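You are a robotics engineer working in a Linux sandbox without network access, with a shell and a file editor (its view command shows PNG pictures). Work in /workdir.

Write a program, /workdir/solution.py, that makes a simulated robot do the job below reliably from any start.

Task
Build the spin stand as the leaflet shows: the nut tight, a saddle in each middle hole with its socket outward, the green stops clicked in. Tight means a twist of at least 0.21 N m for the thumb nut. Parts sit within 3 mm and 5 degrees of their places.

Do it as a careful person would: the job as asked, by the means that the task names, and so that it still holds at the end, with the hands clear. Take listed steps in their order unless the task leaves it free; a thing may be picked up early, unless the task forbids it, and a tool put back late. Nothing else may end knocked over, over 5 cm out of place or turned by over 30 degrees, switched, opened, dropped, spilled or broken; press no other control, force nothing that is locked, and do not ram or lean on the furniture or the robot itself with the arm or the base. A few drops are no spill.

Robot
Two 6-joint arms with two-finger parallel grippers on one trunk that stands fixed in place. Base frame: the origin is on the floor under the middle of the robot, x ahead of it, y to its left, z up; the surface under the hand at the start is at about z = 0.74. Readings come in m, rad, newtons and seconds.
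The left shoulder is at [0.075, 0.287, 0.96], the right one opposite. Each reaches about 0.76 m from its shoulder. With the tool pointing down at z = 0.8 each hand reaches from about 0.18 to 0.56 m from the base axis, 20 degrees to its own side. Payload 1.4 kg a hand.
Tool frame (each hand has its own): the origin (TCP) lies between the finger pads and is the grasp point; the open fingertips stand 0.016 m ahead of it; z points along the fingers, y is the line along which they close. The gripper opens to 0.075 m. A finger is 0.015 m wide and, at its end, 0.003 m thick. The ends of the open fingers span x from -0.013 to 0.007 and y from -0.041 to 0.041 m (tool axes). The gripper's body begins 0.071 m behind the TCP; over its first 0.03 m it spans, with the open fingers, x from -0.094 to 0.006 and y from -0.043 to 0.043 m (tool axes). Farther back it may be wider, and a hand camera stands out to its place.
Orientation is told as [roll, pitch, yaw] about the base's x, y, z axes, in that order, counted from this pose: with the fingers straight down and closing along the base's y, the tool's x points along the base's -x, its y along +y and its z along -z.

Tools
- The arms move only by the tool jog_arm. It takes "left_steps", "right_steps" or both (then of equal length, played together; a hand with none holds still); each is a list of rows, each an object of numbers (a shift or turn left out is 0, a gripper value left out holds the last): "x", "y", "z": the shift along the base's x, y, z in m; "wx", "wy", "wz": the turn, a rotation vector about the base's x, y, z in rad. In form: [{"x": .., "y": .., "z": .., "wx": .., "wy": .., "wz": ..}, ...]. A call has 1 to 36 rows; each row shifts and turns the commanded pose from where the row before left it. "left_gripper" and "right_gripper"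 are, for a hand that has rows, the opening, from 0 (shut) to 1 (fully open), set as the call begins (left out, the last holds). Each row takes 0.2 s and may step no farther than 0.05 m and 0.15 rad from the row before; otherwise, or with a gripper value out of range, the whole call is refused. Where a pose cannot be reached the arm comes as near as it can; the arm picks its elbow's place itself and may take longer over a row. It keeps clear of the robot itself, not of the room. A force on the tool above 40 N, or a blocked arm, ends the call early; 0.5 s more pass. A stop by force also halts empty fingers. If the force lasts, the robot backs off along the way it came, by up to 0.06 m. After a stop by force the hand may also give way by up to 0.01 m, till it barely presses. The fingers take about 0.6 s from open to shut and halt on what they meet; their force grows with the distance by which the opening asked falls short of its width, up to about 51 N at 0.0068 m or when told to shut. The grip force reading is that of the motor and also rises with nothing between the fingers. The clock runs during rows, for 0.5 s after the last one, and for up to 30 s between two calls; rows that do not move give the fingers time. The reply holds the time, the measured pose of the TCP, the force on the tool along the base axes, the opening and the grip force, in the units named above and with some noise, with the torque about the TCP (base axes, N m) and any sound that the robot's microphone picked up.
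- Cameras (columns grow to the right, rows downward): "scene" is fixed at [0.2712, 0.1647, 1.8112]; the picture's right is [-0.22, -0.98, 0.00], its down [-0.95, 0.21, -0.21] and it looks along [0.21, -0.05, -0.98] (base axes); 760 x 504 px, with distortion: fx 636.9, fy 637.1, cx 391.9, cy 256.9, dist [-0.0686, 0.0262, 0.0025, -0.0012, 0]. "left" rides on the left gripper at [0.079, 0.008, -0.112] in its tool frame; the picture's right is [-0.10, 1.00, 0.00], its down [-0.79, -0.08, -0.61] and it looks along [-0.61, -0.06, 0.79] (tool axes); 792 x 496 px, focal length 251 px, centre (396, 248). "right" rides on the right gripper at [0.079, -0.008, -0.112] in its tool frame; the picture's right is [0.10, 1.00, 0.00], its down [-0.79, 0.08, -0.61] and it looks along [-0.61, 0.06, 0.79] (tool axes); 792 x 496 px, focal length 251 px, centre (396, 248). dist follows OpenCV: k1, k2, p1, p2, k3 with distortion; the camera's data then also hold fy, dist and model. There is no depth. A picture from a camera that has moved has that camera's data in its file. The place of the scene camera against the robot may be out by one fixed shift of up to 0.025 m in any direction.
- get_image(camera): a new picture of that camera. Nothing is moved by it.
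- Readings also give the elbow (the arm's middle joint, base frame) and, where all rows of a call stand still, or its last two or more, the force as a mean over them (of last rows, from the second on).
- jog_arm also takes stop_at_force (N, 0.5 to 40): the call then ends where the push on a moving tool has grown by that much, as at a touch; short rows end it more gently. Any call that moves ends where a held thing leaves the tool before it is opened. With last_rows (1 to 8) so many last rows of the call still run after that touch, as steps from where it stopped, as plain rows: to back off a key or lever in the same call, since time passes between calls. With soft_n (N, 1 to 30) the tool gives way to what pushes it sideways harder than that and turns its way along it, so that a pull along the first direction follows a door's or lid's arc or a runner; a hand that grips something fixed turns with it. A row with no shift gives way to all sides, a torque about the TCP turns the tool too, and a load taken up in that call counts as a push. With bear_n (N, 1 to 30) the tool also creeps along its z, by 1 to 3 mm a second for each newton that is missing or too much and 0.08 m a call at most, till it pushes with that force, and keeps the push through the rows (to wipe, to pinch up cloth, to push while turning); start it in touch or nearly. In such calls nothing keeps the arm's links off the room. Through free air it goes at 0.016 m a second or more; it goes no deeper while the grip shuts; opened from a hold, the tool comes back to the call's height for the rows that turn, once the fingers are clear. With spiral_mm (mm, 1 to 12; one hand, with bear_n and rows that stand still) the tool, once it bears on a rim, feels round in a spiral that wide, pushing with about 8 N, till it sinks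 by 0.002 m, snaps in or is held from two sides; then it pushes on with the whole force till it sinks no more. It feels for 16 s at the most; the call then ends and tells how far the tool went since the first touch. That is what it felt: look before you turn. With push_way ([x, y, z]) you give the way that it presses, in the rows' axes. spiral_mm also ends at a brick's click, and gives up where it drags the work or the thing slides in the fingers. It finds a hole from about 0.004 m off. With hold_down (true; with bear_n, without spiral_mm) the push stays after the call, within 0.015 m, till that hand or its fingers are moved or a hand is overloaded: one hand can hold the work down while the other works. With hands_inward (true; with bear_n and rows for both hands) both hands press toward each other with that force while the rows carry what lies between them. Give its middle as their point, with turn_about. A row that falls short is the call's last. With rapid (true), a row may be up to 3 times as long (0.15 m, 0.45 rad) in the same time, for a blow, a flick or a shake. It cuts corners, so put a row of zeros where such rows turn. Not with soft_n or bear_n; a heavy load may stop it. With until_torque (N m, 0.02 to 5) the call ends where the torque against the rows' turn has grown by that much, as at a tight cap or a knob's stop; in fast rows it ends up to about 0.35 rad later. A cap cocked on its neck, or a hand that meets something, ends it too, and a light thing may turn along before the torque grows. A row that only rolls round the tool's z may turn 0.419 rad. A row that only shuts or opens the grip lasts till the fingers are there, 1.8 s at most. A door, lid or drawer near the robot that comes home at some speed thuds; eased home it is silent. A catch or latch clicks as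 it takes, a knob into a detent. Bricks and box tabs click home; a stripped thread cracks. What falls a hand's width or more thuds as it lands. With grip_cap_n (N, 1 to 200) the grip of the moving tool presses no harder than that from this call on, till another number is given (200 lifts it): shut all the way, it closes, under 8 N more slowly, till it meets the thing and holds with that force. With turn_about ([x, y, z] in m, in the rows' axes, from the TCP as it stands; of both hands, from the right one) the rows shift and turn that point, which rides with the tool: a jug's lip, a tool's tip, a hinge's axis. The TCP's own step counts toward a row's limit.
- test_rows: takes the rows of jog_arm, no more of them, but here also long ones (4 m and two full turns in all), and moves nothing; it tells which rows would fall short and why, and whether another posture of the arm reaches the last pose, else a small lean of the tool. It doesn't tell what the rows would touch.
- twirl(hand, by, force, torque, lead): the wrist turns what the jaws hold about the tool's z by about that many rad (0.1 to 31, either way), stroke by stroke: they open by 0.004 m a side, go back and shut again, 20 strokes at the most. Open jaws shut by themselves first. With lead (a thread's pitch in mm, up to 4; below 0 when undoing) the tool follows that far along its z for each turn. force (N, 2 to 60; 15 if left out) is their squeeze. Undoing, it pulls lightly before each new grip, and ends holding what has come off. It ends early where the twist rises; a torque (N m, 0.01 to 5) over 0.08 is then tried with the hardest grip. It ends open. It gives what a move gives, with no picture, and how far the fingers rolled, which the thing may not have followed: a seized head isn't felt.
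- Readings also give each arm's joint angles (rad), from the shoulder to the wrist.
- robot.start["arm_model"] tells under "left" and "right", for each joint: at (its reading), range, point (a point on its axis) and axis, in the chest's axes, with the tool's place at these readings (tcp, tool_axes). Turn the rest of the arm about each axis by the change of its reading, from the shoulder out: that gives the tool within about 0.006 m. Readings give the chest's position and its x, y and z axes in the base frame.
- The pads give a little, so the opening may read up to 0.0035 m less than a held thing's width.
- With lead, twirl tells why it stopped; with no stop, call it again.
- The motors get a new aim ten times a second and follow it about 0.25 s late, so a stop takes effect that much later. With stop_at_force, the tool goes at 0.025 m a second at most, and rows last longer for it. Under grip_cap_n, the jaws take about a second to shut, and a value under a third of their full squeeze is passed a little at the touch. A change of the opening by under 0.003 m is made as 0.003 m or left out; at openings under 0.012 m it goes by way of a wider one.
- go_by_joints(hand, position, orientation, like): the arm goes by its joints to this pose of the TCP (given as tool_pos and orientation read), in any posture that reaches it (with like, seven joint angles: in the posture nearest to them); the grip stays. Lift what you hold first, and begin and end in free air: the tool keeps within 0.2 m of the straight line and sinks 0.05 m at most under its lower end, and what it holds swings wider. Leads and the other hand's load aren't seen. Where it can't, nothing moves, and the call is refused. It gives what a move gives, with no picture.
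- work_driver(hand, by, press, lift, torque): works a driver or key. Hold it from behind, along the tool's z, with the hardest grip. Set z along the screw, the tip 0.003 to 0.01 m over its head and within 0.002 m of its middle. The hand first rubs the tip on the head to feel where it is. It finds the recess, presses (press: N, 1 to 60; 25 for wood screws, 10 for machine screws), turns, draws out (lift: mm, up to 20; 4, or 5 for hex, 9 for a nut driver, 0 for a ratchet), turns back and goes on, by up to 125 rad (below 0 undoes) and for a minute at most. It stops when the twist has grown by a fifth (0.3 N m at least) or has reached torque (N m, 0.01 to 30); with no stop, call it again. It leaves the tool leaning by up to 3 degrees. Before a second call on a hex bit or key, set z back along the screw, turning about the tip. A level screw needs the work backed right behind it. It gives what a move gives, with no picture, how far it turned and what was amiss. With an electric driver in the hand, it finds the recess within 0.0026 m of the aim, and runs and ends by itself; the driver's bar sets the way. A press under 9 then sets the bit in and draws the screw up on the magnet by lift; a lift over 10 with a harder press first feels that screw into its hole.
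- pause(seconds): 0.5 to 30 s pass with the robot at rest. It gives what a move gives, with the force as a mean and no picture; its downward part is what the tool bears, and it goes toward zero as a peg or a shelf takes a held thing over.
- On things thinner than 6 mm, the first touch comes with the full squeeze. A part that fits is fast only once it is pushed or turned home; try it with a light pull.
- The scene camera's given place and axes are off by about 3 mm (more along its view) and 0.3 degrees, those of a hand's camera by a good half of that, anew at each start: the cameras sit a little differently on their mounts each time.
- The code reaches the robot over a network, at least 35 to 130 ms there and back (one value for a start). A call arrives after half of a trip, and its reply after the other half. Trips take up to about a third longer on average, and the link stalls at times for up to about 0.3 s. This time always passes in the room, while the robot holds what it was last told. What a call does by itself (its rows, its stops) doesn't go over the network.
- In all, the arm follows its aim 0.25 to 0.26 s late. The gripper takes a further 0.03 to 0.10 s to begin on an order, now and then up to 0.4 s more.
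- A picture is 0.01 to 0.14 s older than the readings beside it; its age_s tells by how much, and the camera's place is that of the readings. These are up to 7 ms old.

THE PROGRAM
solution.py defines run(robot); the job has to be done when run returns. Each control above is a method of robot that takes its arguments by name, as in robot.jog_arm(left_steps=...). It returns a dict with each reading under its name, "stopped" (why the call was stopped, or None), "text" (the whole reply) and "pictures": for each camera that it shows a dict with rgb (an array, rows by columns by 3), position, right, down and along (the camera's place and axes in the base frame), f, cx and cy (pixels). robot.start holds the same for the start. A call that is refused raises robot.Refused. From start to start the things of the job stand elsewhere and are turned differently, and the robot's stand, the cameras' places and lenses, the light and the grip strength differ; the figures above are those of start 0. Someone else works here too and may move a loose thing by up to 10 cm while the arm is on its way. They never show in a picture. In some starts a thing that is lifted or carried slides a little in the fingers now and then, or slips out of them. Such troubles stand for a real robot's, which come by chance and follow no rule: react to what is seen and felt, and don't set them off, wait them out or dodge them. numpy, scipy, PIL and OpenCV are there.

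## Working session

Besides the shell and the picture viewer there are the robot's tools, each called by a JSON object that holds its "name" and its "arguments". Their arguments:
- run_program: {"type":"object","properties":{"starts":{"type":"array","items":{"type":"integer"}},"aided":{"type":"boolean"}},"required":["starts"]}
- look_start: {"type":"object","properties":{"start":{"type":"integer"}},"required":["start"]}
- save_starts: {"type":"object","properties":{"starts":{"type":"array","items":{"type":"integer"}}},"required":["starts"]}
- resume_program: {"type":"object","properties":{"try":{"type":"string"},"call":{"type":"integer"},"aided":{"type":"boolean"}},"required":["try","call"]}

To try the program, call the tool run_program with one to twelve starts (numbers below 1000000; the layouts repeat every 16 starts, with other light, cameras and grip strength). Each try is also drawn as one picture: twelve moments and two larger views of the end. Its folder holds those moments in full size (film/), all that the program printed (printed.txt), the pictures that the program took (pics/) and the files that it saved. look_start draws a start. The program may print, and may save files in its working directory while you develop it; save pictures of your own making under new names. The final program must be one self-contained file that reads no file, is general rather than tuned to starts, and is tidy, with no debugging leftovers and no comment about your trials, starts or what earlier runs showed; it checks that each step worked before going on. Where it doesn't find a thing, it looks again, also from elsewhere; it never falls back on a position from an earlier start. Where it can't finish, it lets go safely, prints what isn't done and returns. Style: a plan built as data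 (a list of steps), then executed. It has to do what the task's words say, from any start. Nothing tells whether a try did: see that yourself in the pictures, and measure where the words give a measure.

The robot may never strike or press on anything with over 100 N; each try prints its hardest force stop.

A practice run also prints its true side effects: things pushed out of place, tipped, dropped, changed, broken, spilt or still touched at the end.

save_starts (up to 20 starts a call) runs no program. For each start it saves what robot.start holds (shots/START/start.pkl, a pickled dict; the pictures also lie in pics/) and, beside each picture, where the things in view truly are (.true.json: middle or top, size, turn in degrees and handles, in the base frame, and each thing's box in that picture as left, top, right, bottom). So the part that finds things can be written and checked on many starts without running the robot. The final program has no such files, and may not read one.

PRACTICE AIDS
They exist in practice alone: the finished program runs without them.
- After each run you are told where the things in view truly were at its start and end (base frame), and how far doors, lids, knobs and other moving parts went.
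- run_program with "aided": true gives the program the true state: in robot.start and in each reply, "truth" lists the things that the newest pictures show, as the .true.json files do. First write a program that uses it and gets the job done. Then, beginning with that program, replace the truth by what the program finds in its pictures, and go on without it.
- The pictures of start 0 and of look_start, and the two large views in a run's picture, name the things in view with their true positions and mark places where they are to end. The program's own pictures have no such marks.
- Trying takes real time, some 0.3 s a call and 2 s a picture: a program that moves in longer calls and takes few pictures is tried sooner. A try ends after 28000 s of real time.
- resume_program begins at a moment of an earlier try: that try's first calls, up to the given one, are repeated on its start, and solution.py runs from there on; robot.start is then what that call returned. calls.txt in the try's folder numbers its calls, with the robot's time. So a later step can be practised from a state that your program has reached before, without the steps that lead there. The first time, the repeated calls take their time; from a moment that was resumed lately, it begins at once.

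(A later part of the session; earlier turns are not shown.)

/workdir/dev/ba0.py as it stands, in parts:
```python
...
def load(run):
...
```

```bash
cd /workdir; cat src/d_mapping.py src/e_shapes.py
```

```text
# ---------------------------------------------------------------- where the hands truly are

class ArmErrors:
    """What lies between an arm's readings and its true pose, learnt from its pictures.

    The errors are a shift (3) and a tilt (2) of the shoulder and an offset of each joint (6).
    """
    FIRST = np.array([0.012, 0.012, 0.003, 0.008, 0.025, 0.02, 0.02, 0.02, 0.05, 0.05, 0.05])
    DRIFT = np.array([0, 0, 0, 0, 0, 0.001, 0.001, 0.0015, 0.003, 0.003, 0.003])

    def __init__(self, side, told_eye):
        self.side, self.told_eye, self.eye = side, told_eye, told_eye
        self.values, self.doubt = np.zeros(11), np.diag(self.FIRST ** 2)
        self.play, self.last_joints = spread(1.5 * MM, 0.006), None

    def stand(self):
        tilt = turn(np.r_[self.values[3:5], 0])
        return pose(SHOULDER[self.side] + self.values[:3] - tilt @ SHOULDER[self.side], tilt)

    def tool(self, joints):
        return self.stand() @ forward(self.side, joints + self.values[5:])

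    def joints(self, tool):
        return solve_joints(self.side, inverse(self.stand()) @ tool) - self.values[5:]

    def joints_of(self, view):
        return solve_joints(self.side, view.told @ inverse(self.told_eye))

    def camera(self, joints):
        """The camera's pose and its derivatives by the errors."""
        camera = self.tool(joints) @ self.eye
        by_stand = np.eye(6)
        by_stand[:3, 3:] = -cross_matrix(camera[:3, 3] - SHOULDER[self.side])
        by_joints = jacobian(self.side, joints + self.values[5:], carry(inverse(self.stand()), camera[:3, 3]))
        return camera, np.hstack([by_stand[:, :5], by_joints])

    def expect(self, joints):
        """The camera's likely pose and its covariance after a move to these readings."""
        way = 0 if self.last_joints is None else length(joints - self.last_joints)
        self.doubt = self.doubt + np.diag(self.DRIFT ** 2) * (min(way, 2) + 0.05)
        self.last_joints = joints
        camera, slope = self.camera(joints)
        return camera, slope @ self.doubt @ slope.T + self.play

    def learn(self, joints, found, firmness):
        """Takes in a camera pose that was found from expect() and evidence of that firmness."""
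        start = self.values
        for _ in range(3):
            camera, slope = self.camera(joints)
            expected = slope @ self.doubt @ slope.T + self.play
            gain = self.doubt @ slope.T @ np.linalg.inv(expected)
            self.values = start + gain @ (step_between(camera, found) + slope @ (self.values - start))
        doubt = self.doubt - gain @ (expected - np.linalg.inv(np.linalg.inv(expected) + firmness)) @ gain.T
        self.doubt = (doubt + doubt.T) / 2


class SpeckleMap:
    """The table's speckles in the base frame, on which the pictures are placed."""

    def __init__(self, scene):
        self.spots = scene.on_level(self.prepare(scene))
        self.blur = 1.5 * MM

    @staticmethod
    def prepare(view):
        pixels, noise = find_speckles(view)
        view.marks, view.noise = view.slopes(pixels), noise / view.focal[0]
        return pixels

    def match(self, view, camera):
        """For each speckle of the view the nearest one of the map, with errors and derivatives."""
        slopes, by_point, depth = projection(camera, self.spots)
        slopes[depth < 0.03] = 1e3
        nearest = cKDTree(slopes).query(view.marks)[1]
        by_camera = -by_step(by_point[nearest], self.spots[nearest] - camera[:3, 3])
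        return nearest, view.marks - slopes[nearest], by_camera, by_point[nearest], depth[nearest]

    def settle(self, view, expected, doubt, step, widths):
        """Draws a camera pose onto the map. Gives a score, the pose, its firmness and the hits."""
        prior = np.linalg.inv(doubt)
        for width in widths:
            _, error, slope, _, depth = self.match(view, nudged(expected, step))
            noise = width * np.hypot(view.noise, self.blur / np.maximum(depth, 0.03))
            miss = length(error) / noise
            weight = 1 / (noise * (1 + (miss / 2.5) ** 2)) ** 2
            firmness = np.einsum("n,nia,nib->ab", weight, slope, slope)
            pull = np.einsum("n,nia,ni->a", weight, slope, error) - prior @ step
            step = step + np.linalg.solve(firmness + prior, pull)
        score = np.exp(-0.25 * miss ** 2).sum() - 0.1 * step @ prior @ step
        return score, nudged(expected, step), firmness, int((miss < 2.5).sum())

    def search(self, view, expected, doubt):
        """Tries many camera poses round the expected one and settles the likeliest."""
        steps = np.random.default_rng(0).multivariate_normal(np.zeros(6), doubt, 3000)
        ground, depth = meet_level(nudged(expected, steps), view.marks[:70])
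        away = cKDTree(self.spots).query(ground, distance_upper_bound=0.03)[0]
        scores = np.exp(-0.5 * (away / (0.02 * depth)) ** 2).sum(-1)
        return max((self.settle(view, expected, doubt, step, (3, 2.5, 2, 1.5, 1, 1, 1))
                    for step in steps[np.argsort(-scores)[:20]]), key=lambda result: result[0])

    def place(self, view, errors):
        """Finds a hand picture's true pose and lets the arm's errors learn from it."""
        view.joints = errors.joints_of(view)
        view.pose, doubt = errors.expect(view.joints)
        self.prepare(view)
        view.hits, view.doubt = 0, doubt
        if len(view.marks) < 4:
            return
        wanted = max(5, 0.4 * len(view.marks))
        result = self.settle(view, view.pose, doubt, np.zeros(6), (6, 4, 2.5, 1.5, 1, 1))
        if result[3] < wanted or np.trace(doubt[3:, 3:]) > 0.02 ** 2:
            result = max(result, self.search(view, view.pose, 1.5 * doubt), key=lambda found: found[0])
        if result[3] >= max(5, 0.15 * len(view.marks)):
            _, view.pose, firmness, view.hits = result
            view.doubt = np.linalg.inv(np.linalg.inv(doubt) + firmness)
            errors.learn(view.joints, view.pose, firmness)

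    def adjust(self, views, errors):
        """One step of a joint least-squares fit of the views, the arms' errors and the map."""
        first = {side: 6 * len(views) + 11 * index for index, side in enumerate(errors)}
        size = 6 * len(views) + 11 * len(errors)
        normal = np.diag(np.r_[np.zeros(size), np.full(2 * len(self.spots), 1e3)])
        pull, seen = np.zeros(len(normal)), np.zeros(len(self.spots))

        def add(columns, slope, error):
            np.add.at(normal, (columns[:, :, None], columns[:, None]), np.swapaxes(slope, 1, 2) @ slope)
            np.add.at(pull, columns, np.einsum("nia,ni->na", slope, error))

        for index, view in enumerate(views):
            own = 6 * index + np.arange(6)
            spot, error, by_camera, by_point, depth = self.match(view, view.pose)
            miss = length(error) / np.hypot(view.noise, self.blur / np.maximum(depth, 0.03))
            weight = (miss < 3) / view.noise / np.sqrt(1 + (miss / 1.5) ** 2)
            view.known = miss < 3
            np.add.at(seen, spot[view.known], 1)
            add(np.c_[np.tile(own, (len(spot), 1)), size + 2 * spot, size + 2 * spot + 1],
                np.concatenate([by_camera, by_point[..., :2]], -1) * weight[:, None, None], error * weight[:, None])
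            if view.side:
                camera, slope = errors[view.side].camera(view.joints)
                scale = 1 / np.repeat([0.8 * MM, 0.003], 3)
                add(np.r_[own, first[view.side] + np.arange(11)][None], (np.c_[np.eye(6), -slope] * scale[:, None])[None],
                    (step_between(view.pose, camera) * scale)[None])
            else:
                scale = 1 / np.repeat([15 * MM, 0.006], 3)
                add(own[None], np.diag(scale)[None], (step_between(view.pose, view.told) * scale)[None])
        for side, arm in errors.items():
            add(first[side] + np.arange(11)[None], np.diag(1 / arm.FIRST)[None], (-arm.values / arm.FIRST)[None])
        change = np.linalg.solve(normal, pull)
        for index, view in enumerate(views):
            view.pose = nudged(view.pose, change[6 * index:6 * index + 6])
        for side, arm in errors.items():
            arm.values = arm.values + change[first[side]:first[side] + 11]
        self.spots[:, :2] += change[size:].reshape(-1, 2)
        return seen

    def add_spots(self, views):
        """Adds the speckles that the hand pictures show and the map lacks."""
        found = [meet_level(view.pose, view.marks[~view.known]) for view in views if view.side]
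        points = np.vstack([points[depth < 0.45] for points, depth in found])
        tree, used, new = cKDTree(points), np.zeros(len(points), bool), []
        for point in points:
            group = [index for index in tree.query_ball_point(point, 2.5 * MM) if not used[index]]
            if len(group) > 1:
                used[group] = True
                new.append(points[group].mean(0))
        self.spots = np.vstack([self.spots] + new)

    def refine(self, views, errors):
        """Makes the rough map of the scene camera a fine one, from placed hand pictures."""
        for blur in (1.5, 1.0, 0.5, 0.3):
            self.blur = blur * MM
            self.adjust(views, errors)
            seen = self.adjust(views, errors)
            self.spots = self.spots[seen >= (1 if blur > 0.5 else 2)]
            if blur > 0.3:
                self.add_spots(views)
        self.blur = 0.25 * MM
        for arm in errors.values():
            arm.play = spread(0.4 * MM, 0.0015)


# ---------------------------------------------------------------- shapes

class Solid:
    """A convex piece of one colour: its planes, and its edges with the normals on their two sides."""

    def __init__(self, corners, colour=None):
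        self.corners, self.colour = np.asarray(corners, float), colour
        hull = ConvexHull(self.corners)
        self.planes = np.unique(hull.equations.round(7), axis=0)
        normals, edges = hull.equations[:, :3], []
        for facet, (indices, neighbours) in enumerate(zip(hull.simplices, hull.neighbors)):
            for corner, other in enumerate(neighbours):
                if other > facet and normals[facet] @ normals[other] < 0.99999:
                    edges.append([*self.corners[np.delete(indices, corner)], normals[facet], normals[other]])
        self.edges = np.array(edges)
        self.middle = (self.corners.min(0) + self.corners.max(0)) / 2
        self.radius = length(self.corners - self.middle).max()

    def distance(self, points):
        """A lower bound on the distance of points; below zero inside."""
        return (points @ self.planes[:, :3].T + self.planes[:, 3]).max(-1)

    def blocks(self, eye, points):
        """Whether the piece stands between an eye and points."""
        at_eye = self.planes[:, :3] @ eye + self.planes[:, 3]
        rise = at_eye - (points @ self.planes[:, :3].T + self.planes[:, 3])
        crossing = at_eye / np.where(np.abs(rise) < 1e-12, 1e-12, rise)
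        enter = np.where(rise > -1e-12, crossing, 0).max(-1)
        return np.maximum(enter, 0) < np.where(rise < -1e-12, crossing, 1).min(-1, initial=1)


def circle(radius, height, sides=32, middle=(0, 0)):
    angles = np.arange(sides) * 2 * np.pi / sides
    return np.c_[radius * np.cos(angles) + middle[0], radius * np.sin(angles) + middle[1],
                 np.full(sides, height)] * MM


def lathe(colour, *profile, sides=32):
    """A round piece through (radius, height) pairs in mm."""
    return Solid(np.vstack([circle(radius, height, sides) for radius, height in profile]), colour)


def box(colour, xs, ys, zs):
    return Solid(np.array(list(itertools.product(xs, ys, zs))) * MM, colour)


def hole(colour, radius, height, middle=(0, 0), facing=Z):
    """The rim of a hole in a level face, as edges."""
    rim = circle(radius, height, 24, middle)
    after = np.roll(rim, -1, 0)
    return colour, np.stack([rim, after, np.tile(facing, (24, 1)), unit(rim.mean(0) - (rim + after) / 2)], 1)


class Shape:
    """Solids and holes. A part's origin is the middle of its underside, with z up."""

    def __init__(self, solids, holes=()):
        self.solids = solids
        groups = [(solid.colour, solid.edges) for solid in solids if solid.colour] + list(holes)
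        self.edges = np.vstack([edges for _, edges in groups] or [np.zeros((0, 4, 3))])
        self.colours = np.array([colour for colour, edges in groups for _ in edges])
        self.corners = np.vstack([solid.corners for solid in solids])
        self.middle = (self.corners.min(0) + self.corners.max(0)) / 2
        self.radius = length(self.corners - self.middle).max()

    def distance(self, frame, points):
        local = carry(inverse(frame), points)
        result = length(local - self.middle) - self.radius
        near = result < 0.03
        if near.any():
            result[near] = np.min([solid.distance(local[near]) for solid in self.solids], 0)
        return result

    def blocks(self, frame, eye, points):
        eye, points = carry(inverse(frame), eye), carry(inverse(frame), points)
        rays, result = unit(points - eye), np.zeros(len(points), bool)
        for solid in self.solids:
            near = ~result & (length(np.cross(solid.middle - eye, rays)) < solid.radius)
            if near.any():
                result[near] = solid.blocks(eye, points[near])
        return result
```

```bash
cd /workdir; cat src/g_fitting.py src/h_hand.py dev/rec.py dev/tools.py dev/meas.py build.py
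```

```text
# ---------------------------------------------------------------- fitting a shape to pictures

# Ranges of (red over green, blue over green, green), as logarithms against the table's tone.
COLOURS = {
    "yellow": [(0.0, 0.6), (-3.0, -0.7), (-1.8, 1.0)],
    "green": [(-3.0, -0.45), (-1.0, 0.6), (-2.2, 0.7)],
    "red": [(0.6, 3.5), (-0.6, 0.8), (-3.5, 0.0)],
    "blue": [(-3.0, -0.4), (0.35, 1.6), (-2.5, 0.3)],
    "black": [(-0.3, 0.1), (0.0, 0.6), (-3.5, -0.6)],
    "steel": [(-0.22, 0.03), (0.1, 0.5), (-1.3, 1.0)],
    "white": [(-0.22, 0.03), (0.1, 0.5), (-0.5, 1.2)],
    "brass": [(0.05, 0.6), (-1.6, -0.3), (-1.6, 0.7)],
    "wood": [(0.08, 0.5), (-0.9, -0.2), (-1.3, 0.4)],
}


def likeness(rgb, table_tone, ranges):
    """From 0 to 1: how well colours lie in their ranges."""
    logs = np.log(rgb + 6)
    tone = np.stack([logs[..., 0] - logs[..., 1], logs[..., 2] - logs[..., 1], logs[..., 1]], -1) - table_tone
    outside = np.maximum(np.maximum(ranges[..., 0] - tone, tone - ranges[..., 1]), 0)
    return np.exp(-0.5 * ((outside / (0.08, 0.08, 0.25)) ** 2).sum(-1))


class Outline:
    """Points on a shape's visible edges in one view, and how edge-like the picture is across them."""
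    STEP = 0.5

    def __init__(self, view, shape, frame, others, spacing):
        eye = carry(inverse(frame), view.place)
        start, end, first, second = shape.edges.transpose(1, 0, 2)
        fronts = [((eye - start) * normal).sum(-1) > 0 for normal in (first, second)]
        rim = fronts[0] != fronts[1]
        usable = rim | (fronts[0] & ((first * second).sum(-1) < 0.85))
        spans = np.minimum(length(view.pixels(carry(frame, end)) - view.pixels(carry(frame, start))), 900) * usable
        ends = np.cumsum(spans)
        marks = np.arange(0.5 * spacing, ends[-1], max(spacing, ends[-1] / 500))
        edge = np.searchsorted(ends, marks)
        part = (ends[edge] - marks) / spans[edge]
        along, outward = (end - start)[edge], unit(first + second)[edge]
        local = start[edge] + part[:, None] * along
        across = unit(np.cross(local - eye, along))
        across *= np.sign((across * outward).sum(-1) + 1e-9)[:, None]
        points, lifted = carry(frame, local), carry(frame, local + 0.3 * MM * outward)
        seen = view.shows(view.pixels(points)) & ((points - view.place) @ view.pose[:3, 2] > 0.03)
        for other, where in [(shape, frame), *others]:
            seen[seen] = ~other.blocks(where, view.place, lifted[seen])
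        self.view, self.edge, self.part, self.local = view, edge[seen], part[seen], local[seen]
        self.rim, self.ranges = rim[self.edge], np.array([COLOURS[name] for name in shape.colours[self.edge]])
        self.pixels = view.pixels(points[seen])
        tangent = unit(view.pixels(carry(frame, self.local + 1e-4 * unit(along[seen]))) - self.pixels)
        self.normals = tangent[:, ::-1] * (1, -1)
        aside = view.pixels(carry(frame, self.local + 1e-4 * across[seen])) - self.pixels
        self.normals *= np.sign((self.normals * aside).sum(-1))[:, None]

    def __len__(self):
        return len(self.local)

    def offsets(self, frame):
        """How far the points move outward if the shape stands at frame, and the derivatives."""
        points = carry(frame, self.local)
        by_point = np.einsum("ni,nij->nj", self.normals * self.view.focal, projection(self.view.pose, points)[1])
        return (((self.view.pixels(points) - self.pixels) * self.normals).sum(-1),
                by_step(by_point[:, None], points - frame[:3, 3])[:, 0])

    def scan(self, reach):
        """Samples the picture across the points, up to reach pixels either way."""
        self.half = int(reach / self.STEP)
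        across = np.arange(-self.half - 5, self.half + 6)[:, None] * self.STEP * self.normals[:, None]
        sideways = (self.normals[:, ::-1] * (1, -1))[:, None]
        lines = [(self.pixels[:, None] + across + aside * sideways).astype(np.float32) for aside in (-1, 0, 1)]
        colours = sum(cv2.remap(self.view.rgb, line, None, cv2.INTER_LINEAR, borderMode=cv2.BORDER_REPLICATE)
                      .astype(np.float32) for line in lines) / 3
        colours = (colours[:, :-2] + 2 * colours[:, 1:-1] + colours[:, 2:]) / 4
        self.jump = length(colours[:, 5:-3] - colours[:, 3:-5])
        level = length(colours[:, 4:-4]) + 60
        like = likeness(colours, self.view.table_tone, self.ranges[:, None])
        inner, outer = like[:, :-8], like[:, 8:]
        strength = 1 - np.exp(-(self.jump / level / 0.06) ** 2)
        peaks = (self.jump >= np.roll(self.jump, 1, 1)) & (self.jump > np.roll(self.jump, -1, 1))
        peaks[:, [0, -1]] = False
        self.answer = (peaks * strength * (0.1 + 0.9 * inner) * self.view.shows(lines[1][:, 5:-5])
                       * np.where(self.rim[:, None], 1 - 0.6 * outer, 0.6 * outer)).astype(np.float32)

    def score(self, offsets, width):
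        """The summed answers for columns of offsets, with the answers widened."""
        kernel = np.exp(-0.5 * (np.arange(-12, 13) / 4.0) ** 2)
        wide = self.answer.copy()
        for shift in range(1, int(3 * width / self.STEP) + 1):
            fade = np.interp(shift * self.STEP / width, np.arange(13) / 4.0, kernel[12:])
            wide[:, shift:] = np.maximum(wide[:, shift:], fade * self.answer[:, :-shift])
            wide[:, :-shift] = np.maximum(wide[:, :-shift], fade * self.answer[:, shift:])
        index = np.rint(offsets / self.STEP).astype(int) + self.half
        inside = (index >= 0) & (index <= 2 * self.half)
        return (np.take_along_axis(wide, np.clip(index, 0, 2 * self.half), 1) * inside).sum(0)

    def nearest(self, offsets, width):
        """For each point the likeliest edge near its offset: where it lies and how sure it is."""
        grid = np.arange(-self.half, self.half + 1) * self.STEP
        rated = self.answer / (1 + ((grid - offsets[:, None]) / width) ** 2) ** 2
        rows, best = np.arange(len(self)), np.clip(rated.argmax(1), 1, 2 * self.half - 1)
        before, top, after = (self.jump[rows, best + shift] for shift in (-1, 0, 1))
        fine = np.clip(0.5 * (after - before) / np.maximum(2 * top - before - after, 1e-6), -0.5, 0.5)
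        return grid[best] + fine * self.STEP, rated[rows, best]


@dataclass
class Fit:
    frame: np.ndarray
    doubt: np.ndarray
    quality: float = 0.0
    points: int = 0


def fit_shape(views, shape, frame, doubt, others=()):
    """The pose near frame at which a shape's edges fit the views best; doubt is frame's covariance."""
    values, vectors = np.linalg.eigh(doubt)
    root = vectors * np.sqrt(np.maximum(values, 0))
    state, result = np.zeros(6), Fit(frame, doubt)
    draws = np.random.default_rng(0).standard_normal((6, 1200))
    draws[:, 0] = 0
    for scope in (1.0, 0.35, 0.0):
        now = nudged(frame, root @ state)
        outlines = [line for line in (Outline(view, shape, now, others, 2.5) for view in views) if len(line) > 3]
        if not outlines:
            return Fit(frame, doubt)
        scores = -1.5 * ((state[:, None] + scope * draws) ** 2).sum(0)
        for line in outlines:
            slope = line.offsets(now)[1] @ root * scope
            swing = np.percentile(length(slope), 80)
            line.scan(np.clip(3 + 2.5 * swing, 4, 40))
            line.width = np.clip(0.25 * swing, 0.8, 3.0)
            scores += line.score(slope @ draws, line.width) if scope else 0
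        state = state + scope * draws[:, scores.argmax()]
        for widen in (2.0, 1.5, 1.0, 1.0):
            normal, pull, support = np.eye(6), -state, 0.0
            for line in outlines:
                offsets, slope = line.offsets(nudged(frame, root @ state))
                found, weight = line.nearest(offsets, widen * line.width * 1.3)
                slope = slope @ root
                normal = normal + slope.T @ (slope * weight[:, None]) / line.width ** 2
                pull = pull + slope.T @ (weight * (found - offsets)) / line.width ** 2
                support += np.minimum(weight / np.where(line.rim, 0.6, 0.4), 1).sum()
            state = state + np.linalg.solve(normal, pull)
        count = sum(map(len, outlines))
        result = Fit(nudged(frame, root @ state), root @ np.linalg.solve(normal, root.T), support / count, count)
    return result


# ---------------------------------------------------------------- one arm

ROW_KEYS = ("x", "y", "z", "wx", "wy", "wz")
FULL_OPENING = 0.075


def paced(side, path, speed):
    """Joint aims, one for each row, along a path of joint angles, starting and ending gently."""
    path = np.asarray(path)
    fine = np.concatenate([np.linspace(a, b, 10, endpoint=False) for a, b in zip(path, path[1:])] + [path[-1:]])
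    poses = forward(side, fine)
    steps = step_between(poses[:-1], poses[1:])
    effort = np.max([length(steps[:, :3]) / 0.045, length(steps[:, 3:]) / 0.135,
                     np.abs(np.diff(fine, axis=0)).max(-1) / 0.16], 0) / speed
    way = np.r_[0, np.cumsum(effort + 1e-9)]
    for count in itertools.count(1):
        rates = np.minimum(np.minimum(np.arange(1, count + 1), np.arange(count, 0, -1)) / 3, 1)
        if rates.sum() >= way[-1]:
            marks = np.cumsum(rates) / rates.sum() * way[-1]
            return np.stack([np.interp(marks, way, column) for column in fine.T], -1)


class Hand:
    """An arm with its gripper and camera. Poses are true ones, in the frame of the map."""

    def __init__(self, robot, side):
        self.robot, self.side, self.outward = robot, side, 1 if side == "left" else -1
        self.read(robot.start)
        self.errors = ArmErrors(side, inverse(read_tool(robot.start, side)) @ View(robot.start["pictures"][side]).told)
        self.aim = self.joints

    def read(self, reply):
        self.reply = reply
        self.joints = solve_joints(self.side, read_tool(reply, self.side))
        self.opening = reply[self.side + "_opening"]
        self.force = np.array(reply.get(self.side + "_mean force", reply[self.side + "_force"]))

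    @property
    def tool(self):
        return self.errors.tool(self.joints)

    def play(self, aims, opening=None, **options):
        """Sends joint aims as rows. Tells whether they all ran."""
        if opening is not None:
            options[self.side + "_gripper"] = float(np.clip(opening / FULL_OPENING, 0, 1))
        poses = forward(self.side, np.vstack([self.aim, aims]))
        rows = [dict(zip(ROW_KEYS, map(float, step))) for step in step_between(poses[:-1], poses[1:])]
        for first in range(0, len(rows), 36):
            self.read(self.robot.jog_arm(**{self.side + "_steps": rows[first:first + 36]}, **options))
            if self.reply["stopped"]:
                self.aim = self.joints
                return False
        self.aim = np.array(aims[-1])
        return True


"""Development only: logs every call and its reply (pictures are saved by the tool itself)."""
import os; os.environ['OMP_NUM_THREADS']='1'; os.environ['OPENBLAS_NUM_THREADS']='1'
import pickle,time,copy
def strip(r):
    r=dict(r)
    if r.get('pictures'): r['pictures']={k:{a:b for a,b in c.items() if a!='rgb'} for k,c in r['pictures'].items()}
    return r
class Rec:
    def __init__(s,robot):
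        s.r=robot; s.start=robot.start; s.Refused=robot.Refused; s.n=0; s.f=open('log.pkl','wb'); s.put('start',{},robot.start)
    def put(s,*a): pickle.dump((s.n,a[0],a[1],strip(a[2])),s.f); s.f.flush()
    def note(s,**kw): s.put('note',kw,{})
    def __getattr__(s,n):
        if n.startswith('_'): raise AttributeError(n)
        def f(**kw):
            s.n+=1; r=getattr(s.r,n)(**kw); s.put(n,kw,r); return r
        return f
    def __reduce__(s): return (type(None),())
def read_log(run):
    import glob
    out=[]; f=open(f'/workdir/runs/{run}/log.pkl','rb')
    while True:
        try: out.append(pickle.load(f))
        except (EOFError,pickle.UnpicklingError): break
    files=sorted(glob.glob(f'/workdir/runs/{run}/pics/*.png'),key=lambda p:int(os.path.basename(p).split('_')[0]))
    for cam in ('scene','left','right'):
        F=[p for p in files if p.endswith(cam+'.png')]; C=[e[3]['pictures'][cam] for e in out if cam in (e[3].get('pictures') or {})]
        for p,c in zip(F[len(F)-len(C):],C): c['file']=p
    return out
def picture(run,entry,cam=None):
    import cv2
    n,name,kw,r=entry; cam=cam or kw['camera']; c=dict(r['pictures'][cam]); c['rgb']=cv2.imread(c['file'])[...,::-1].copy(); return c
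import os; os.environ['OMP_NUM_THREADS']='1'; os.environ['OPENBLAS_NUM_THREADS']='1'
import sys,time,pickle,json; sys.path.insert(0,'/workdir/dev'); sys.path.insert(0,'/workdir')
from lib import *
from mont import mont
np.set_printoptions(precision=4,suppress=True,linewidth=200)
def overlay(view,items,zoom=4,pad=12,others=(),found=False,size=None,gam=0.8):
    """items: (shape,frame). Returns an upright zoomed crop with the outlines."""
    L=[Outline(view,s,f,[o for o in items if o[0] is not s]+list(others),1.5) for s,f in items]
    P=np.vstack([view.pixels(carry(f,s.corners)) for s,f in items])
    lo=np.clip(P.min(0)-pad,0,view.size-8).astype(int); hi=np.clip(P.max(0)+pad,lo+8,view.size).astype(int)
    if size: zoom=size/max(hi-lo)
    im=(255*(view.rgb[lo[1]:hi[1],lo[0]:hi[0],::-1]/255.)**gam).astype(np.uint8)
    im=cv2.resize(im,None,fx=zoom,fy=zoom,interpolation=cv2.INTER_CUBIC)
    for l in L:
        for p,r in zip(l.pixels,l.rim):
            q=((p-lo+0.5)*zoom-0.5).round().astype(int)
            if 0<=q[0]<im.shape[1] and 0<=q[1]<im.shape[0]: im[q[1]:q[1]+1+(zoom>5),q[0]:q[0]+1+(zoom>5)]=(255,0,255) if r else (255,255,0)
    return im[::-1,::-1].copy() if view.side else im
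def load004(run):
    log=pickle.load(open(f'/workdir/runs/{run}/log.pkl','rb')); st=log[0][2]
    err={h:ArmErrors(h,inverse(read_tool(st,h))@View(st['pictures'][h]).told) for h in ['left','right']}
    V=[View(r['pictures'][kw['camera']],None if kw['camera']=='scene' else kw['camera']) for n,kw,r in log if n=='get_image']
    M=SpeckleMap(V[0])
    for v in V[1:]: M.place(v,err[v.side])
    V=[V[0]]+[v for v in V[1:] if v.side and v.hits]
    M.refine(V,err)
    return V,M,err
def truth(start): return json.load(open(f'/workdir/shots/{start%16}/pics/000_scene.true.json'))['things']
from tools import *
def base_shape(R=75,h=10,R2=73,h2=12,rb=27,rb2=20,hb=20,rp=6,hp=70):
    return Shape([lathe('blue',(R,0),(R,h),(R2,h2),sides=64),lathe('blue',(rb,h2),(rb2,hb)),lathe('steel',(rp,hb),(rp,hp),sides=20)])
def blob(view,colour):
    m=likeness(cv2.GaussianBlur(view.rgb,(0,0),1).astype(np.float32),view.table_tone,np.array(COLOURS[colour]))>0.5
    n,lab,st,c=cv2.connectedComponentsWithStats(m.astype(np.uint8))
    P=view.on_level(c,0.75); ok=(P[:,0]>0.3)&(P[:,0]<0.7)&(np.abs(P[:,1])<0.3); ok[0]=False
    return P[np.argmax(st[:,4]*ok)]
def best_views(V,shape,frame,n,hid=True):
    sc=[]
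    for v in V[1:]:
        o=Outline(v,shape,frame,[],2.0); px=v.pixels(carry(frame,shape.corners)); 
        sc.append(len(o)*v.shows(px).mean()**3)
    out=[]
    for i in np.argsort(sc)[::-1]:
        if all(length(V[i+1].place-w.place)>0.02 for w in out): out.append(V[i+1])
        if len(out)==n: break
    return out
def loadv(s):
    V,M,err=pickle.load(open(f'/workdir/tmp/v_004_start{s}.pkl','rb'))
    for h in ['left','right']:
        W=[v for v in V if v.side==h]
        g=np.percentile(np.array([v.rgb.max(-1) for v in W[::2]]),85,axis=0)
        m=cv2.dilate((g<100).astype(np.uint8),np.ones((5,5),np.uint8)); m[:150]=0
        for v in W: v.hidden=m
    return V,M,err
def fit_params(make,par,free,items,dof,iters=5,reach=(6,5,4,3,3)):
    """items: list of [frame, views]; dof: list of step indices. Fits shape parameters and frames."""
    par=dict(par)
    for it in range(iters):
        S=make(**par); A=[];B=[];W=[]
        S2=[make(**{**par,k:par[k]+0.01}) for k in free]
        for i,(F,views) in enumerate(items):
            for v in views:
                o=Outline(v,S,F,[],2.0)
                if len(o)<5: continue
                o.scan(reach[it]); found,w=o.nearest(np.zeros(len(o)),reach[it]/3); J=o.offsets(F)[1]
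                row=np.zeros((len(o),len(free)+len(dof)*len(items)))
                # map corners by nearest neighbour, since the hull's order may change
                tr=cKDTree(S.edges[:,:2].reshape(-1,3))
                for j,s2 in enumerate(S2):
                    E2=s2.edges[:,:2].reshape(-1,3); t2=cKDTree(E2)
                    a=E2[t2.query(S.edges[o.edge,0])[1]]-S.edges[o.edge,0]; b=E2[t2.query(S.edges[o.edge,1])[1]]-S.edges[o.edge,1]
                    d=(a+(b-a)*o.part[:,None])@F[:3,:3].T
                    row[:,j]=(J[:,:3]*d).sum(1)/0.01
                row[:,len(free)+i*len(dof):len(free)+(i+1)*len(dof)]=J[:,dof]*MM
                A.append(row);B.append(found);W.append(w)
        A=np.vstack(A);B=np.concatenate(B);W=np.concatenate(W)
        H=A.T@(A*W[:,None])+0.05*np.eye(A.shape[1]); x=np.linalg.solve(H,A.T@(W*B))
        for j,k in enumerate(free): par[k]=par[k]+x[j]
        for i,item in enumerate(items):
            st=np.zeros(6); st[dof]=x[len(free)+i*len(dof):len(free)+(i+1)*len(dof)]*MM; item[0]=nudged(item[0],st)
    sd=np.sqrt(np.diag(np.linalg.inv(H)))
    print({k:f'{par[k]:.2f}~{sd[j]:.2f}' for j,k in enumerate(free)},'rms',np.sqrt((W*B*B).sum()/W.sum()).round(2),'w',W.mean().round(2))
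    return {k:round(float(v),2) for k,v in par.items()}
"""Joins src/*.py into one module. python3 build.py [final]"""
import glob,sys
def source(): return ''.join(open(f).read() for f in sorted(glob.glob('/workdir/src/[a-z]_*.py'))).rstrip()+'\n'
if __name__=='__main__':
    open('/workdir/dev/lib.py','w').write(source())
    if sys.argv[1:]==['final']: open('/workdir/solution.py','w').write(source())
```

```bash
cd /workdir; cat solution.py; cat mont.py; python3 -c "
import json
d=json.load(open('shots/0/pics/000_scene.true.json'))
for t in d['things']: print(t)
"; ls shots/0 shots/0/pics runs/007_start1 runs/007_start1/pics
```

```text
import sys; sys.path.insert(0,'/workdir/dev')
from rec import *
from lib import *
SURVEY=[((0.37,0.10,0.91),-0.3,0.0,0.0),((0.37,0.36,0.91),0.3,0.0,0.15),((0.55,0.38,0.90),0.1,0.4,-0.2),((0.56,0.16,0.90),0.2,0.45,0.1),((0.47,0.01,0.91),-0.9,0.35,0.0)]
def run(robot):
    rec=Rec(robot); H={s:Hand(rec,s) for s in ('left','right')}
    def go(h,T,speed=1,**kw):
        q=h.errors.joints(T); assert joint_room(q)>0,(T,q); return h.play(paced(h.side,[h.aim,q],speed),**kw)
    def park(h): go(h,pose((0.2,0.5*h.outward,0.98),tool_axes(0.6*h.outward)))
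    def look(h,**kw):
        v=View(rec.get_image(camera=h.side)['pictures'][h.side],h.side); M.place(v,h.errors); rec.note(pose=v.pose,hits=v.hits,tool=h.errors.tool(v.joints),aim=h.aim,joints=v.joints,side=h.side,**kw); return v
    for h in H.values(): park(h)
    V=[View(rec.get_image(camera='scene')['pictures']['scene'])]; M=SpeckleMap(V[0])
    for h in H.values():
        o=h.outward
        for p,yaw,lean,roll in SURVEY:
            go(h,pose((p[0],p[1]*o,p[2]),tool_axes(yaw*o,lean,roll*o))); V.append(look(h,tag='survey'))
        park(h)
    M.refine([v for v in V if not v.side or v.hits],{s:h.errors for s,h in H.items()})
    for h in [H['right']]:
        go(h,pose((0.40,-0.36,0.80),tool_axes(-0.2,-0.15)))
        for op in (0.075,0.055,0.036,0.02,0.0,0.075):
            h.play([h.aim]*5,opening=op); look(h,tag='fingers',opening=h.opening)
    h=H['right']
    go(h,pose((0.45,-0.1,0.92),tool_axes(0.5,0.35)))
    for sign in (1,-1):
        for i in range(16):
            h.play([h.aim+sign*np.array([1,1,1,2,2,2])*0.0012]); rec.note(tag='stair',aim=h.aim,joints=h.joints,q=h.reply['right_joint angles'])
    go(h,pose((0.42,-0.36,0.90),tool_axes(-0.3,0.3)))
    for lean in (0.0,0.5):
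        go(h,pose((0.42+0.26*lean,-0.36,0.80),tool_axes(-0.15,lean)),opening=0); look(h,tag='above')
        for z in (0.775,0.765,0.758,0.752,0.746,0.74,0.733,0.726,0.74,0.752,0.77):
            ok=go(h,pose((0.42+0.26*lean,-0.36,z),tool_axes(-0.15,lean)),speed=0.15); h.play([h.aim]*2); look(h,tag='press',z=z,force=h.force,torque=h.reply['right_torque'],ok=ok)
            if h.force[2]>25 or not ok: break
    park(h)
import sys,cv2,numpy as np
def mont(files,out,cols=2,crop=None,s=1,rot=False):
    ims=[]
    for f in files:
        im=cv2.imread(f) if isinstance(f,str) else f
        if crop: im=im[crop[1]:crop[3],crop[0]:crop[2]]
        if rot: im=im[::-1,::-1]
        if s!=1: im=cv2.resize(im,None,fx=s,fy=s,interpolation=cv2.INTER_CUBIC if s>1 else cv2.INTER_AREA)
        im=im.copy()
        if isinstance(f,str): cv2.putText(im,f.split('/')[-1],(4,14),0,0.5,(0,255,255),1)
        ims.append(im)
    h=max(i.shape[0] for i in ims); w=max(i.shape[1] for i in ims)
    rows=(len(ims)+cols-1)//cols
    o=np.zeros((rows*h,cols*w,3),np.uint8)
    for k,i in enumerate(ims): o[k//cols*h:k//cols*h+i.shape[0],k%cols*w:k%cols*w+i.shape[1]]=i
    cv2.imwrite(out,o)
if __name__=='__main__':
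    import argparse
    a=argparse.ArgumentParser(); a.add_argument('f',nargs='+'); a.add_argument('-o',default='/workdir/tmp/o.png'); a.add_argument('-c',type=int,default=2); a.add_argument('-s',type=float,default=1); a.add_argument('-r',action='store_true'); a.add_argument('--crop',type=int,nargs=4)
    a=a.parse_args(); mont(a.f,a.o,a.c,a.crop,a.s,a.r)
{'name': 'bearing ring', 'centre': [0.483, -0.065, 0.76], 'size': [0.036, 0.036, 0.004], 'yaw': -90.0, 'tilt': 0, 'foot_top_z': [0.758, 0.762], 'box': [488, 228, 510, 249]}
{'name': 'ball cage', 'centre': [0.553, -0.065, 0.761], 'size': [0.036, 0.036, 0.006], 'yaw': -90.0, 'tilt': 0, 'foot_top_z': [0.758, 0.764], 'box': [478, 189, 499, 210]}
{'name': 'bearing ring', 'centre': [0.483, -0.135, 0.76], 'size': [0.036, 0.036, 0.004], 'yaw': -90.0, 'tilt': 0, 'foot_top_z': [0.758, 0.762], 'box': [528, 220, 549, 241]}
{'name': 'red hub', 'centre': [0.494, 0.33, 0.778], 'size': [0.056, 0.056, 0.077], 'yaw': 166.0, 'tilt': 0, 'foot_top_z': [0.74, 0.817], 'box': [245, 262, 280, 297]}
{'name': 'silver arm', 'centre': [0.649, 0.304, 0.755], 'size': [0.3, 0.022, 0.01], 'yaw': 96.0, 'tilt': 4, 'foot_top_z': [0.74, 0.77], 'box': [178, 161, 351, 225]}
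{'name': 'black arm', 'centre': [0.628, -0.108, 0.757], 'size': [0.3, 0.022, 0.01], 'yaw': -90.0, 'tilt': 0, 'foot_top_z': [0.752, 0.762], 'box': [416, 131, 586, 180]}
{'name': 'clamp disc', 'centre': [0.553, -0.135, 0.76], 'size': [0.04, 0.04, 0.004], 'yaw': -90.0, 'tilt': 0, 'foot_top_z': [0.758, 0.762], 'box': [516, 180, 540, 203]}
{'name': 'yellow saddle', 'centre': [0.328, -0.048, 0.749], 'size': [0.044, 0.032, 0.019], 'yaw': 163.0, 'tilt': 0, 'foot_top_z': [0.74, 0.759], 'box': [501, 318, 522, 347]}
{'name': 'yellow saddle', 'centre': [0.336, 0.277, 0.749], 'size': [0.044, 0.032, 0.019], 'yaw': 12.0, 'tilt': 0, 'foot_top_z': [0.74, 0.759], 'box': [301, 354, 331, 387]}
{'name': 'yellow saddle', 'centre': [0.372, 0.18, 0.749], 'size': [0.044, 0.032, 0.019], 'yaw': 16.0, 'tilt': 0, 'foot_top_z': [0.74, 0.759], 'box': [355, 319, 383, 352]}
{'name': 'yellow saddle', 'centre': [0.44, 0.465, 0.749], 'size': [0.044, 0.032, 0.019], 'yaw': 5.0, 'tilt': 0, 'foot_top_z': [0.74, 0.759], 'box': [178, 316, 206, 348]}
{'name': 'thumb nut', 'centre': [0.365, -0.165, 0.746], 'size': [0.032, 0.032, 0.013], 'yaw': 49.0, 'tilt': 0, 'foot_top_z': [0.74, 0.753], 'box': [577, 287, 582, 300]}
{'name': 'green stop peg', 'centre': [0.581, 0.179, 0.748], 'size': [0.016, 0.016, 0.03], 'yaw': 82.0, 'tilt': 90, 'foot_top_z': [0.74, 0.756], 'box': [336, 210, 355, 220]}
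{'name': 'green stop peg', 'centre': [0.4, -0.078, 0.748], 'size': [0.016, 0.016, 0.03], 'yaw': 47.0, 'tilt': 90, 'foot_top_z': [0.74, 0.756], 'box': [516, 282, 527, 294]}
{'name': 'green stop peg', 'centre': [0.446, -0.287, 0.748], 'size': [0.016, 0.016, 0.03], 'yaw': 71.0, 'tilt': 90, 'foot_top_z': [0.74, 0.756]}
{'name': 'green stop peg', 'centre': [0.531, -0.278, 0.748], 'size': [0.016, 0.016, 0.03], 'yaw': 154.0, 'tilt': 90, 'foot_top_z': [0.74, 0.756], 'box': [607, 180, 614, 186]}
runs/007_start1:
calls.txt
film
film.png
log.pkl
pics
printed.txt
solution.py

runs/007_start1/pics:
000_left.json
000_left.png
000_right.json
000_right.png
000_scene.json
000_scene.png
003_scene.json
003_scene.png
005_left.json
005_left.png
008_left.json
008_left.png
010_left.json
010_left.png
012_left.json
012_left.png
015_left.json
015_left.png
019_right.json
019_right.png
021_right.json
021_right.png
023_right.json
023_right.png
026_right.json
026_right.png
029_right.json
029_right.png
034_right.json
034_right.png
036_right.json
036_right.png
039_right.json
039_right.png
041_right.json
041_right.png
043_right.json
043_right.png
046_right.json
046_right.png
088_right.json
088_right.png
091_right.json
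091_right.png
095_right.json
095_right.png
098_right.json
098_right.png
102_right.json
102_right.png
105_right.json
105_right.png
108_right.json
108_right.png
111_right.json
111_right.png
114_right.json
114_right.png
118_right.json
118_right.png
121_right.json
121_right.png
124_right.json
124_right.png
128_right.json
128_right.png
131_right.json
131_right.png

shots/0:
pics
start.pkl

shots/0/pics:
000_left.json
000_left.png
000_left.true.json
000_right.json
000_right.png
000_right.true.json
000_scene.json
000_scene.png
000_scene.true.json
```

View /workdir/start0/pics/000_scene.png

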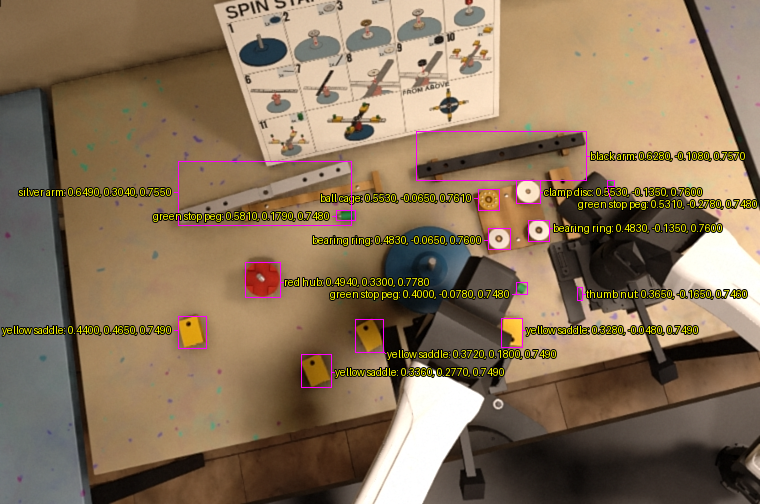

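View /workdir/tmp/leaf0.png

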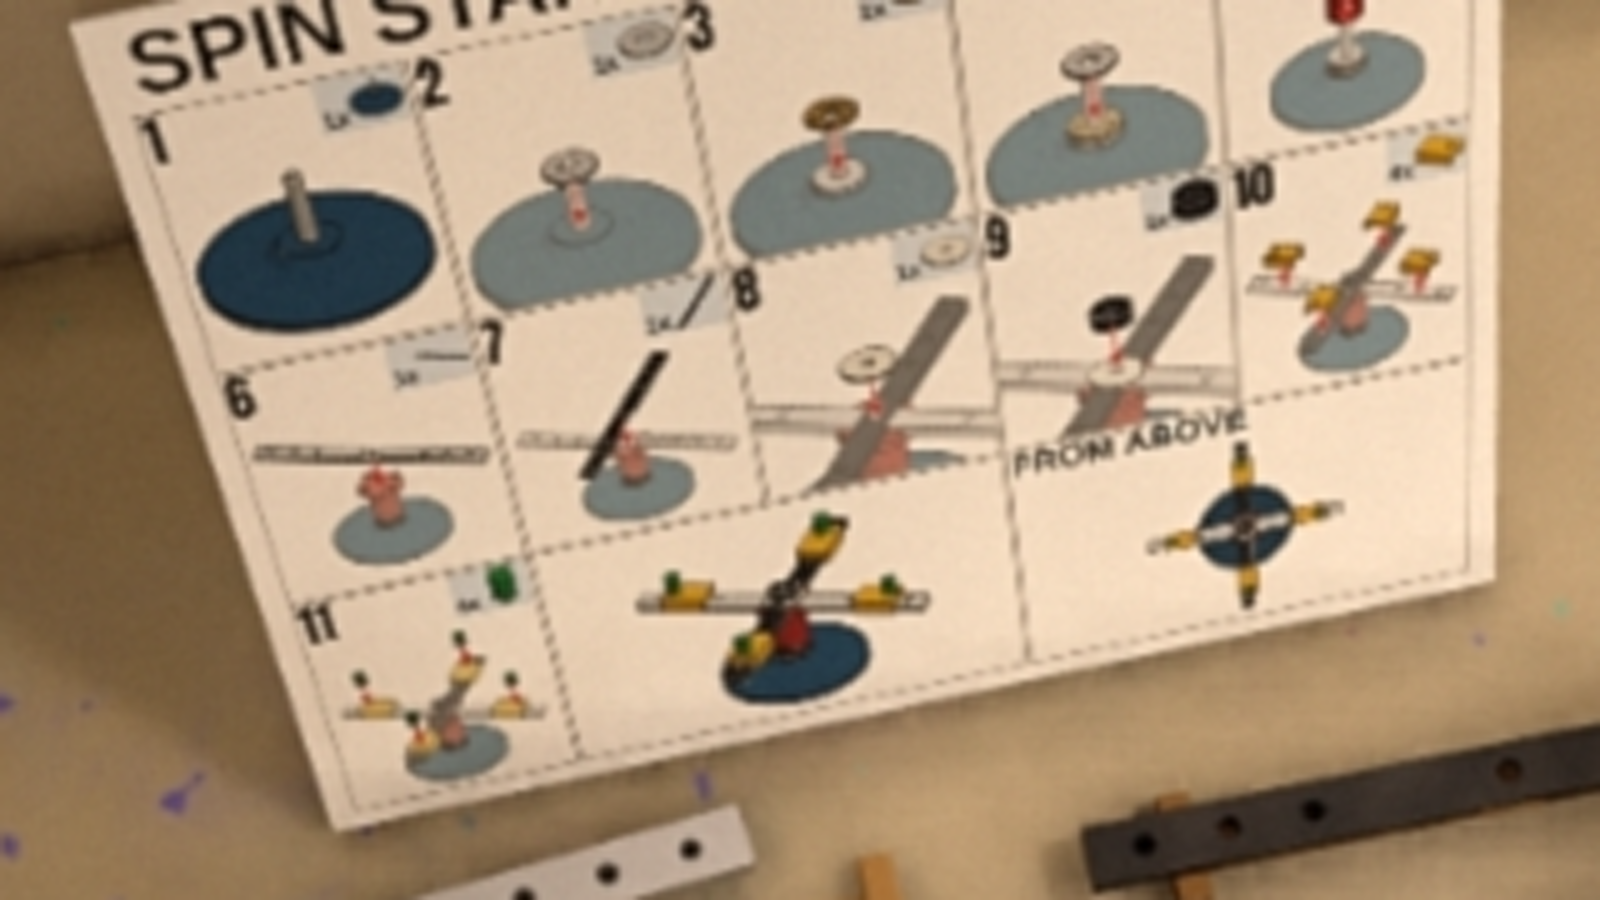

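```bash
cd /workdir; python3 mont.py -r -c 2 -o tmp/a.png runs/007_start1/pics/0{19,21,23,26,29}_right.png runs/007_start1/pics/010_left.png; cat runs/007_start1/calls.txt | head -20; cat runs/007_start1/printed.txt | head -40
```

```text
1 2.9 s jog_arm
2 5.0 s jog_arm
3 5.1 s get_image
4 8.4 s jog_arm
5 8.6 s get_image
6 11.1 s jog_arm
7 11.2 s get_image
8 13.4 s jog_arm
9 13.6 s get_image
10 15.9 s jog_arm
11 16.0 s get_image
12 18.9 s jog_arm
13 19.0 s get_image
14 23.2 s jog_arm
15 26.5 s jog_arm
16 26.7 s get_image
17 29.2 s jog_arm
18 29.3 s get_image
19 31.5 s jog_arm
20 31.6 s get_image
```

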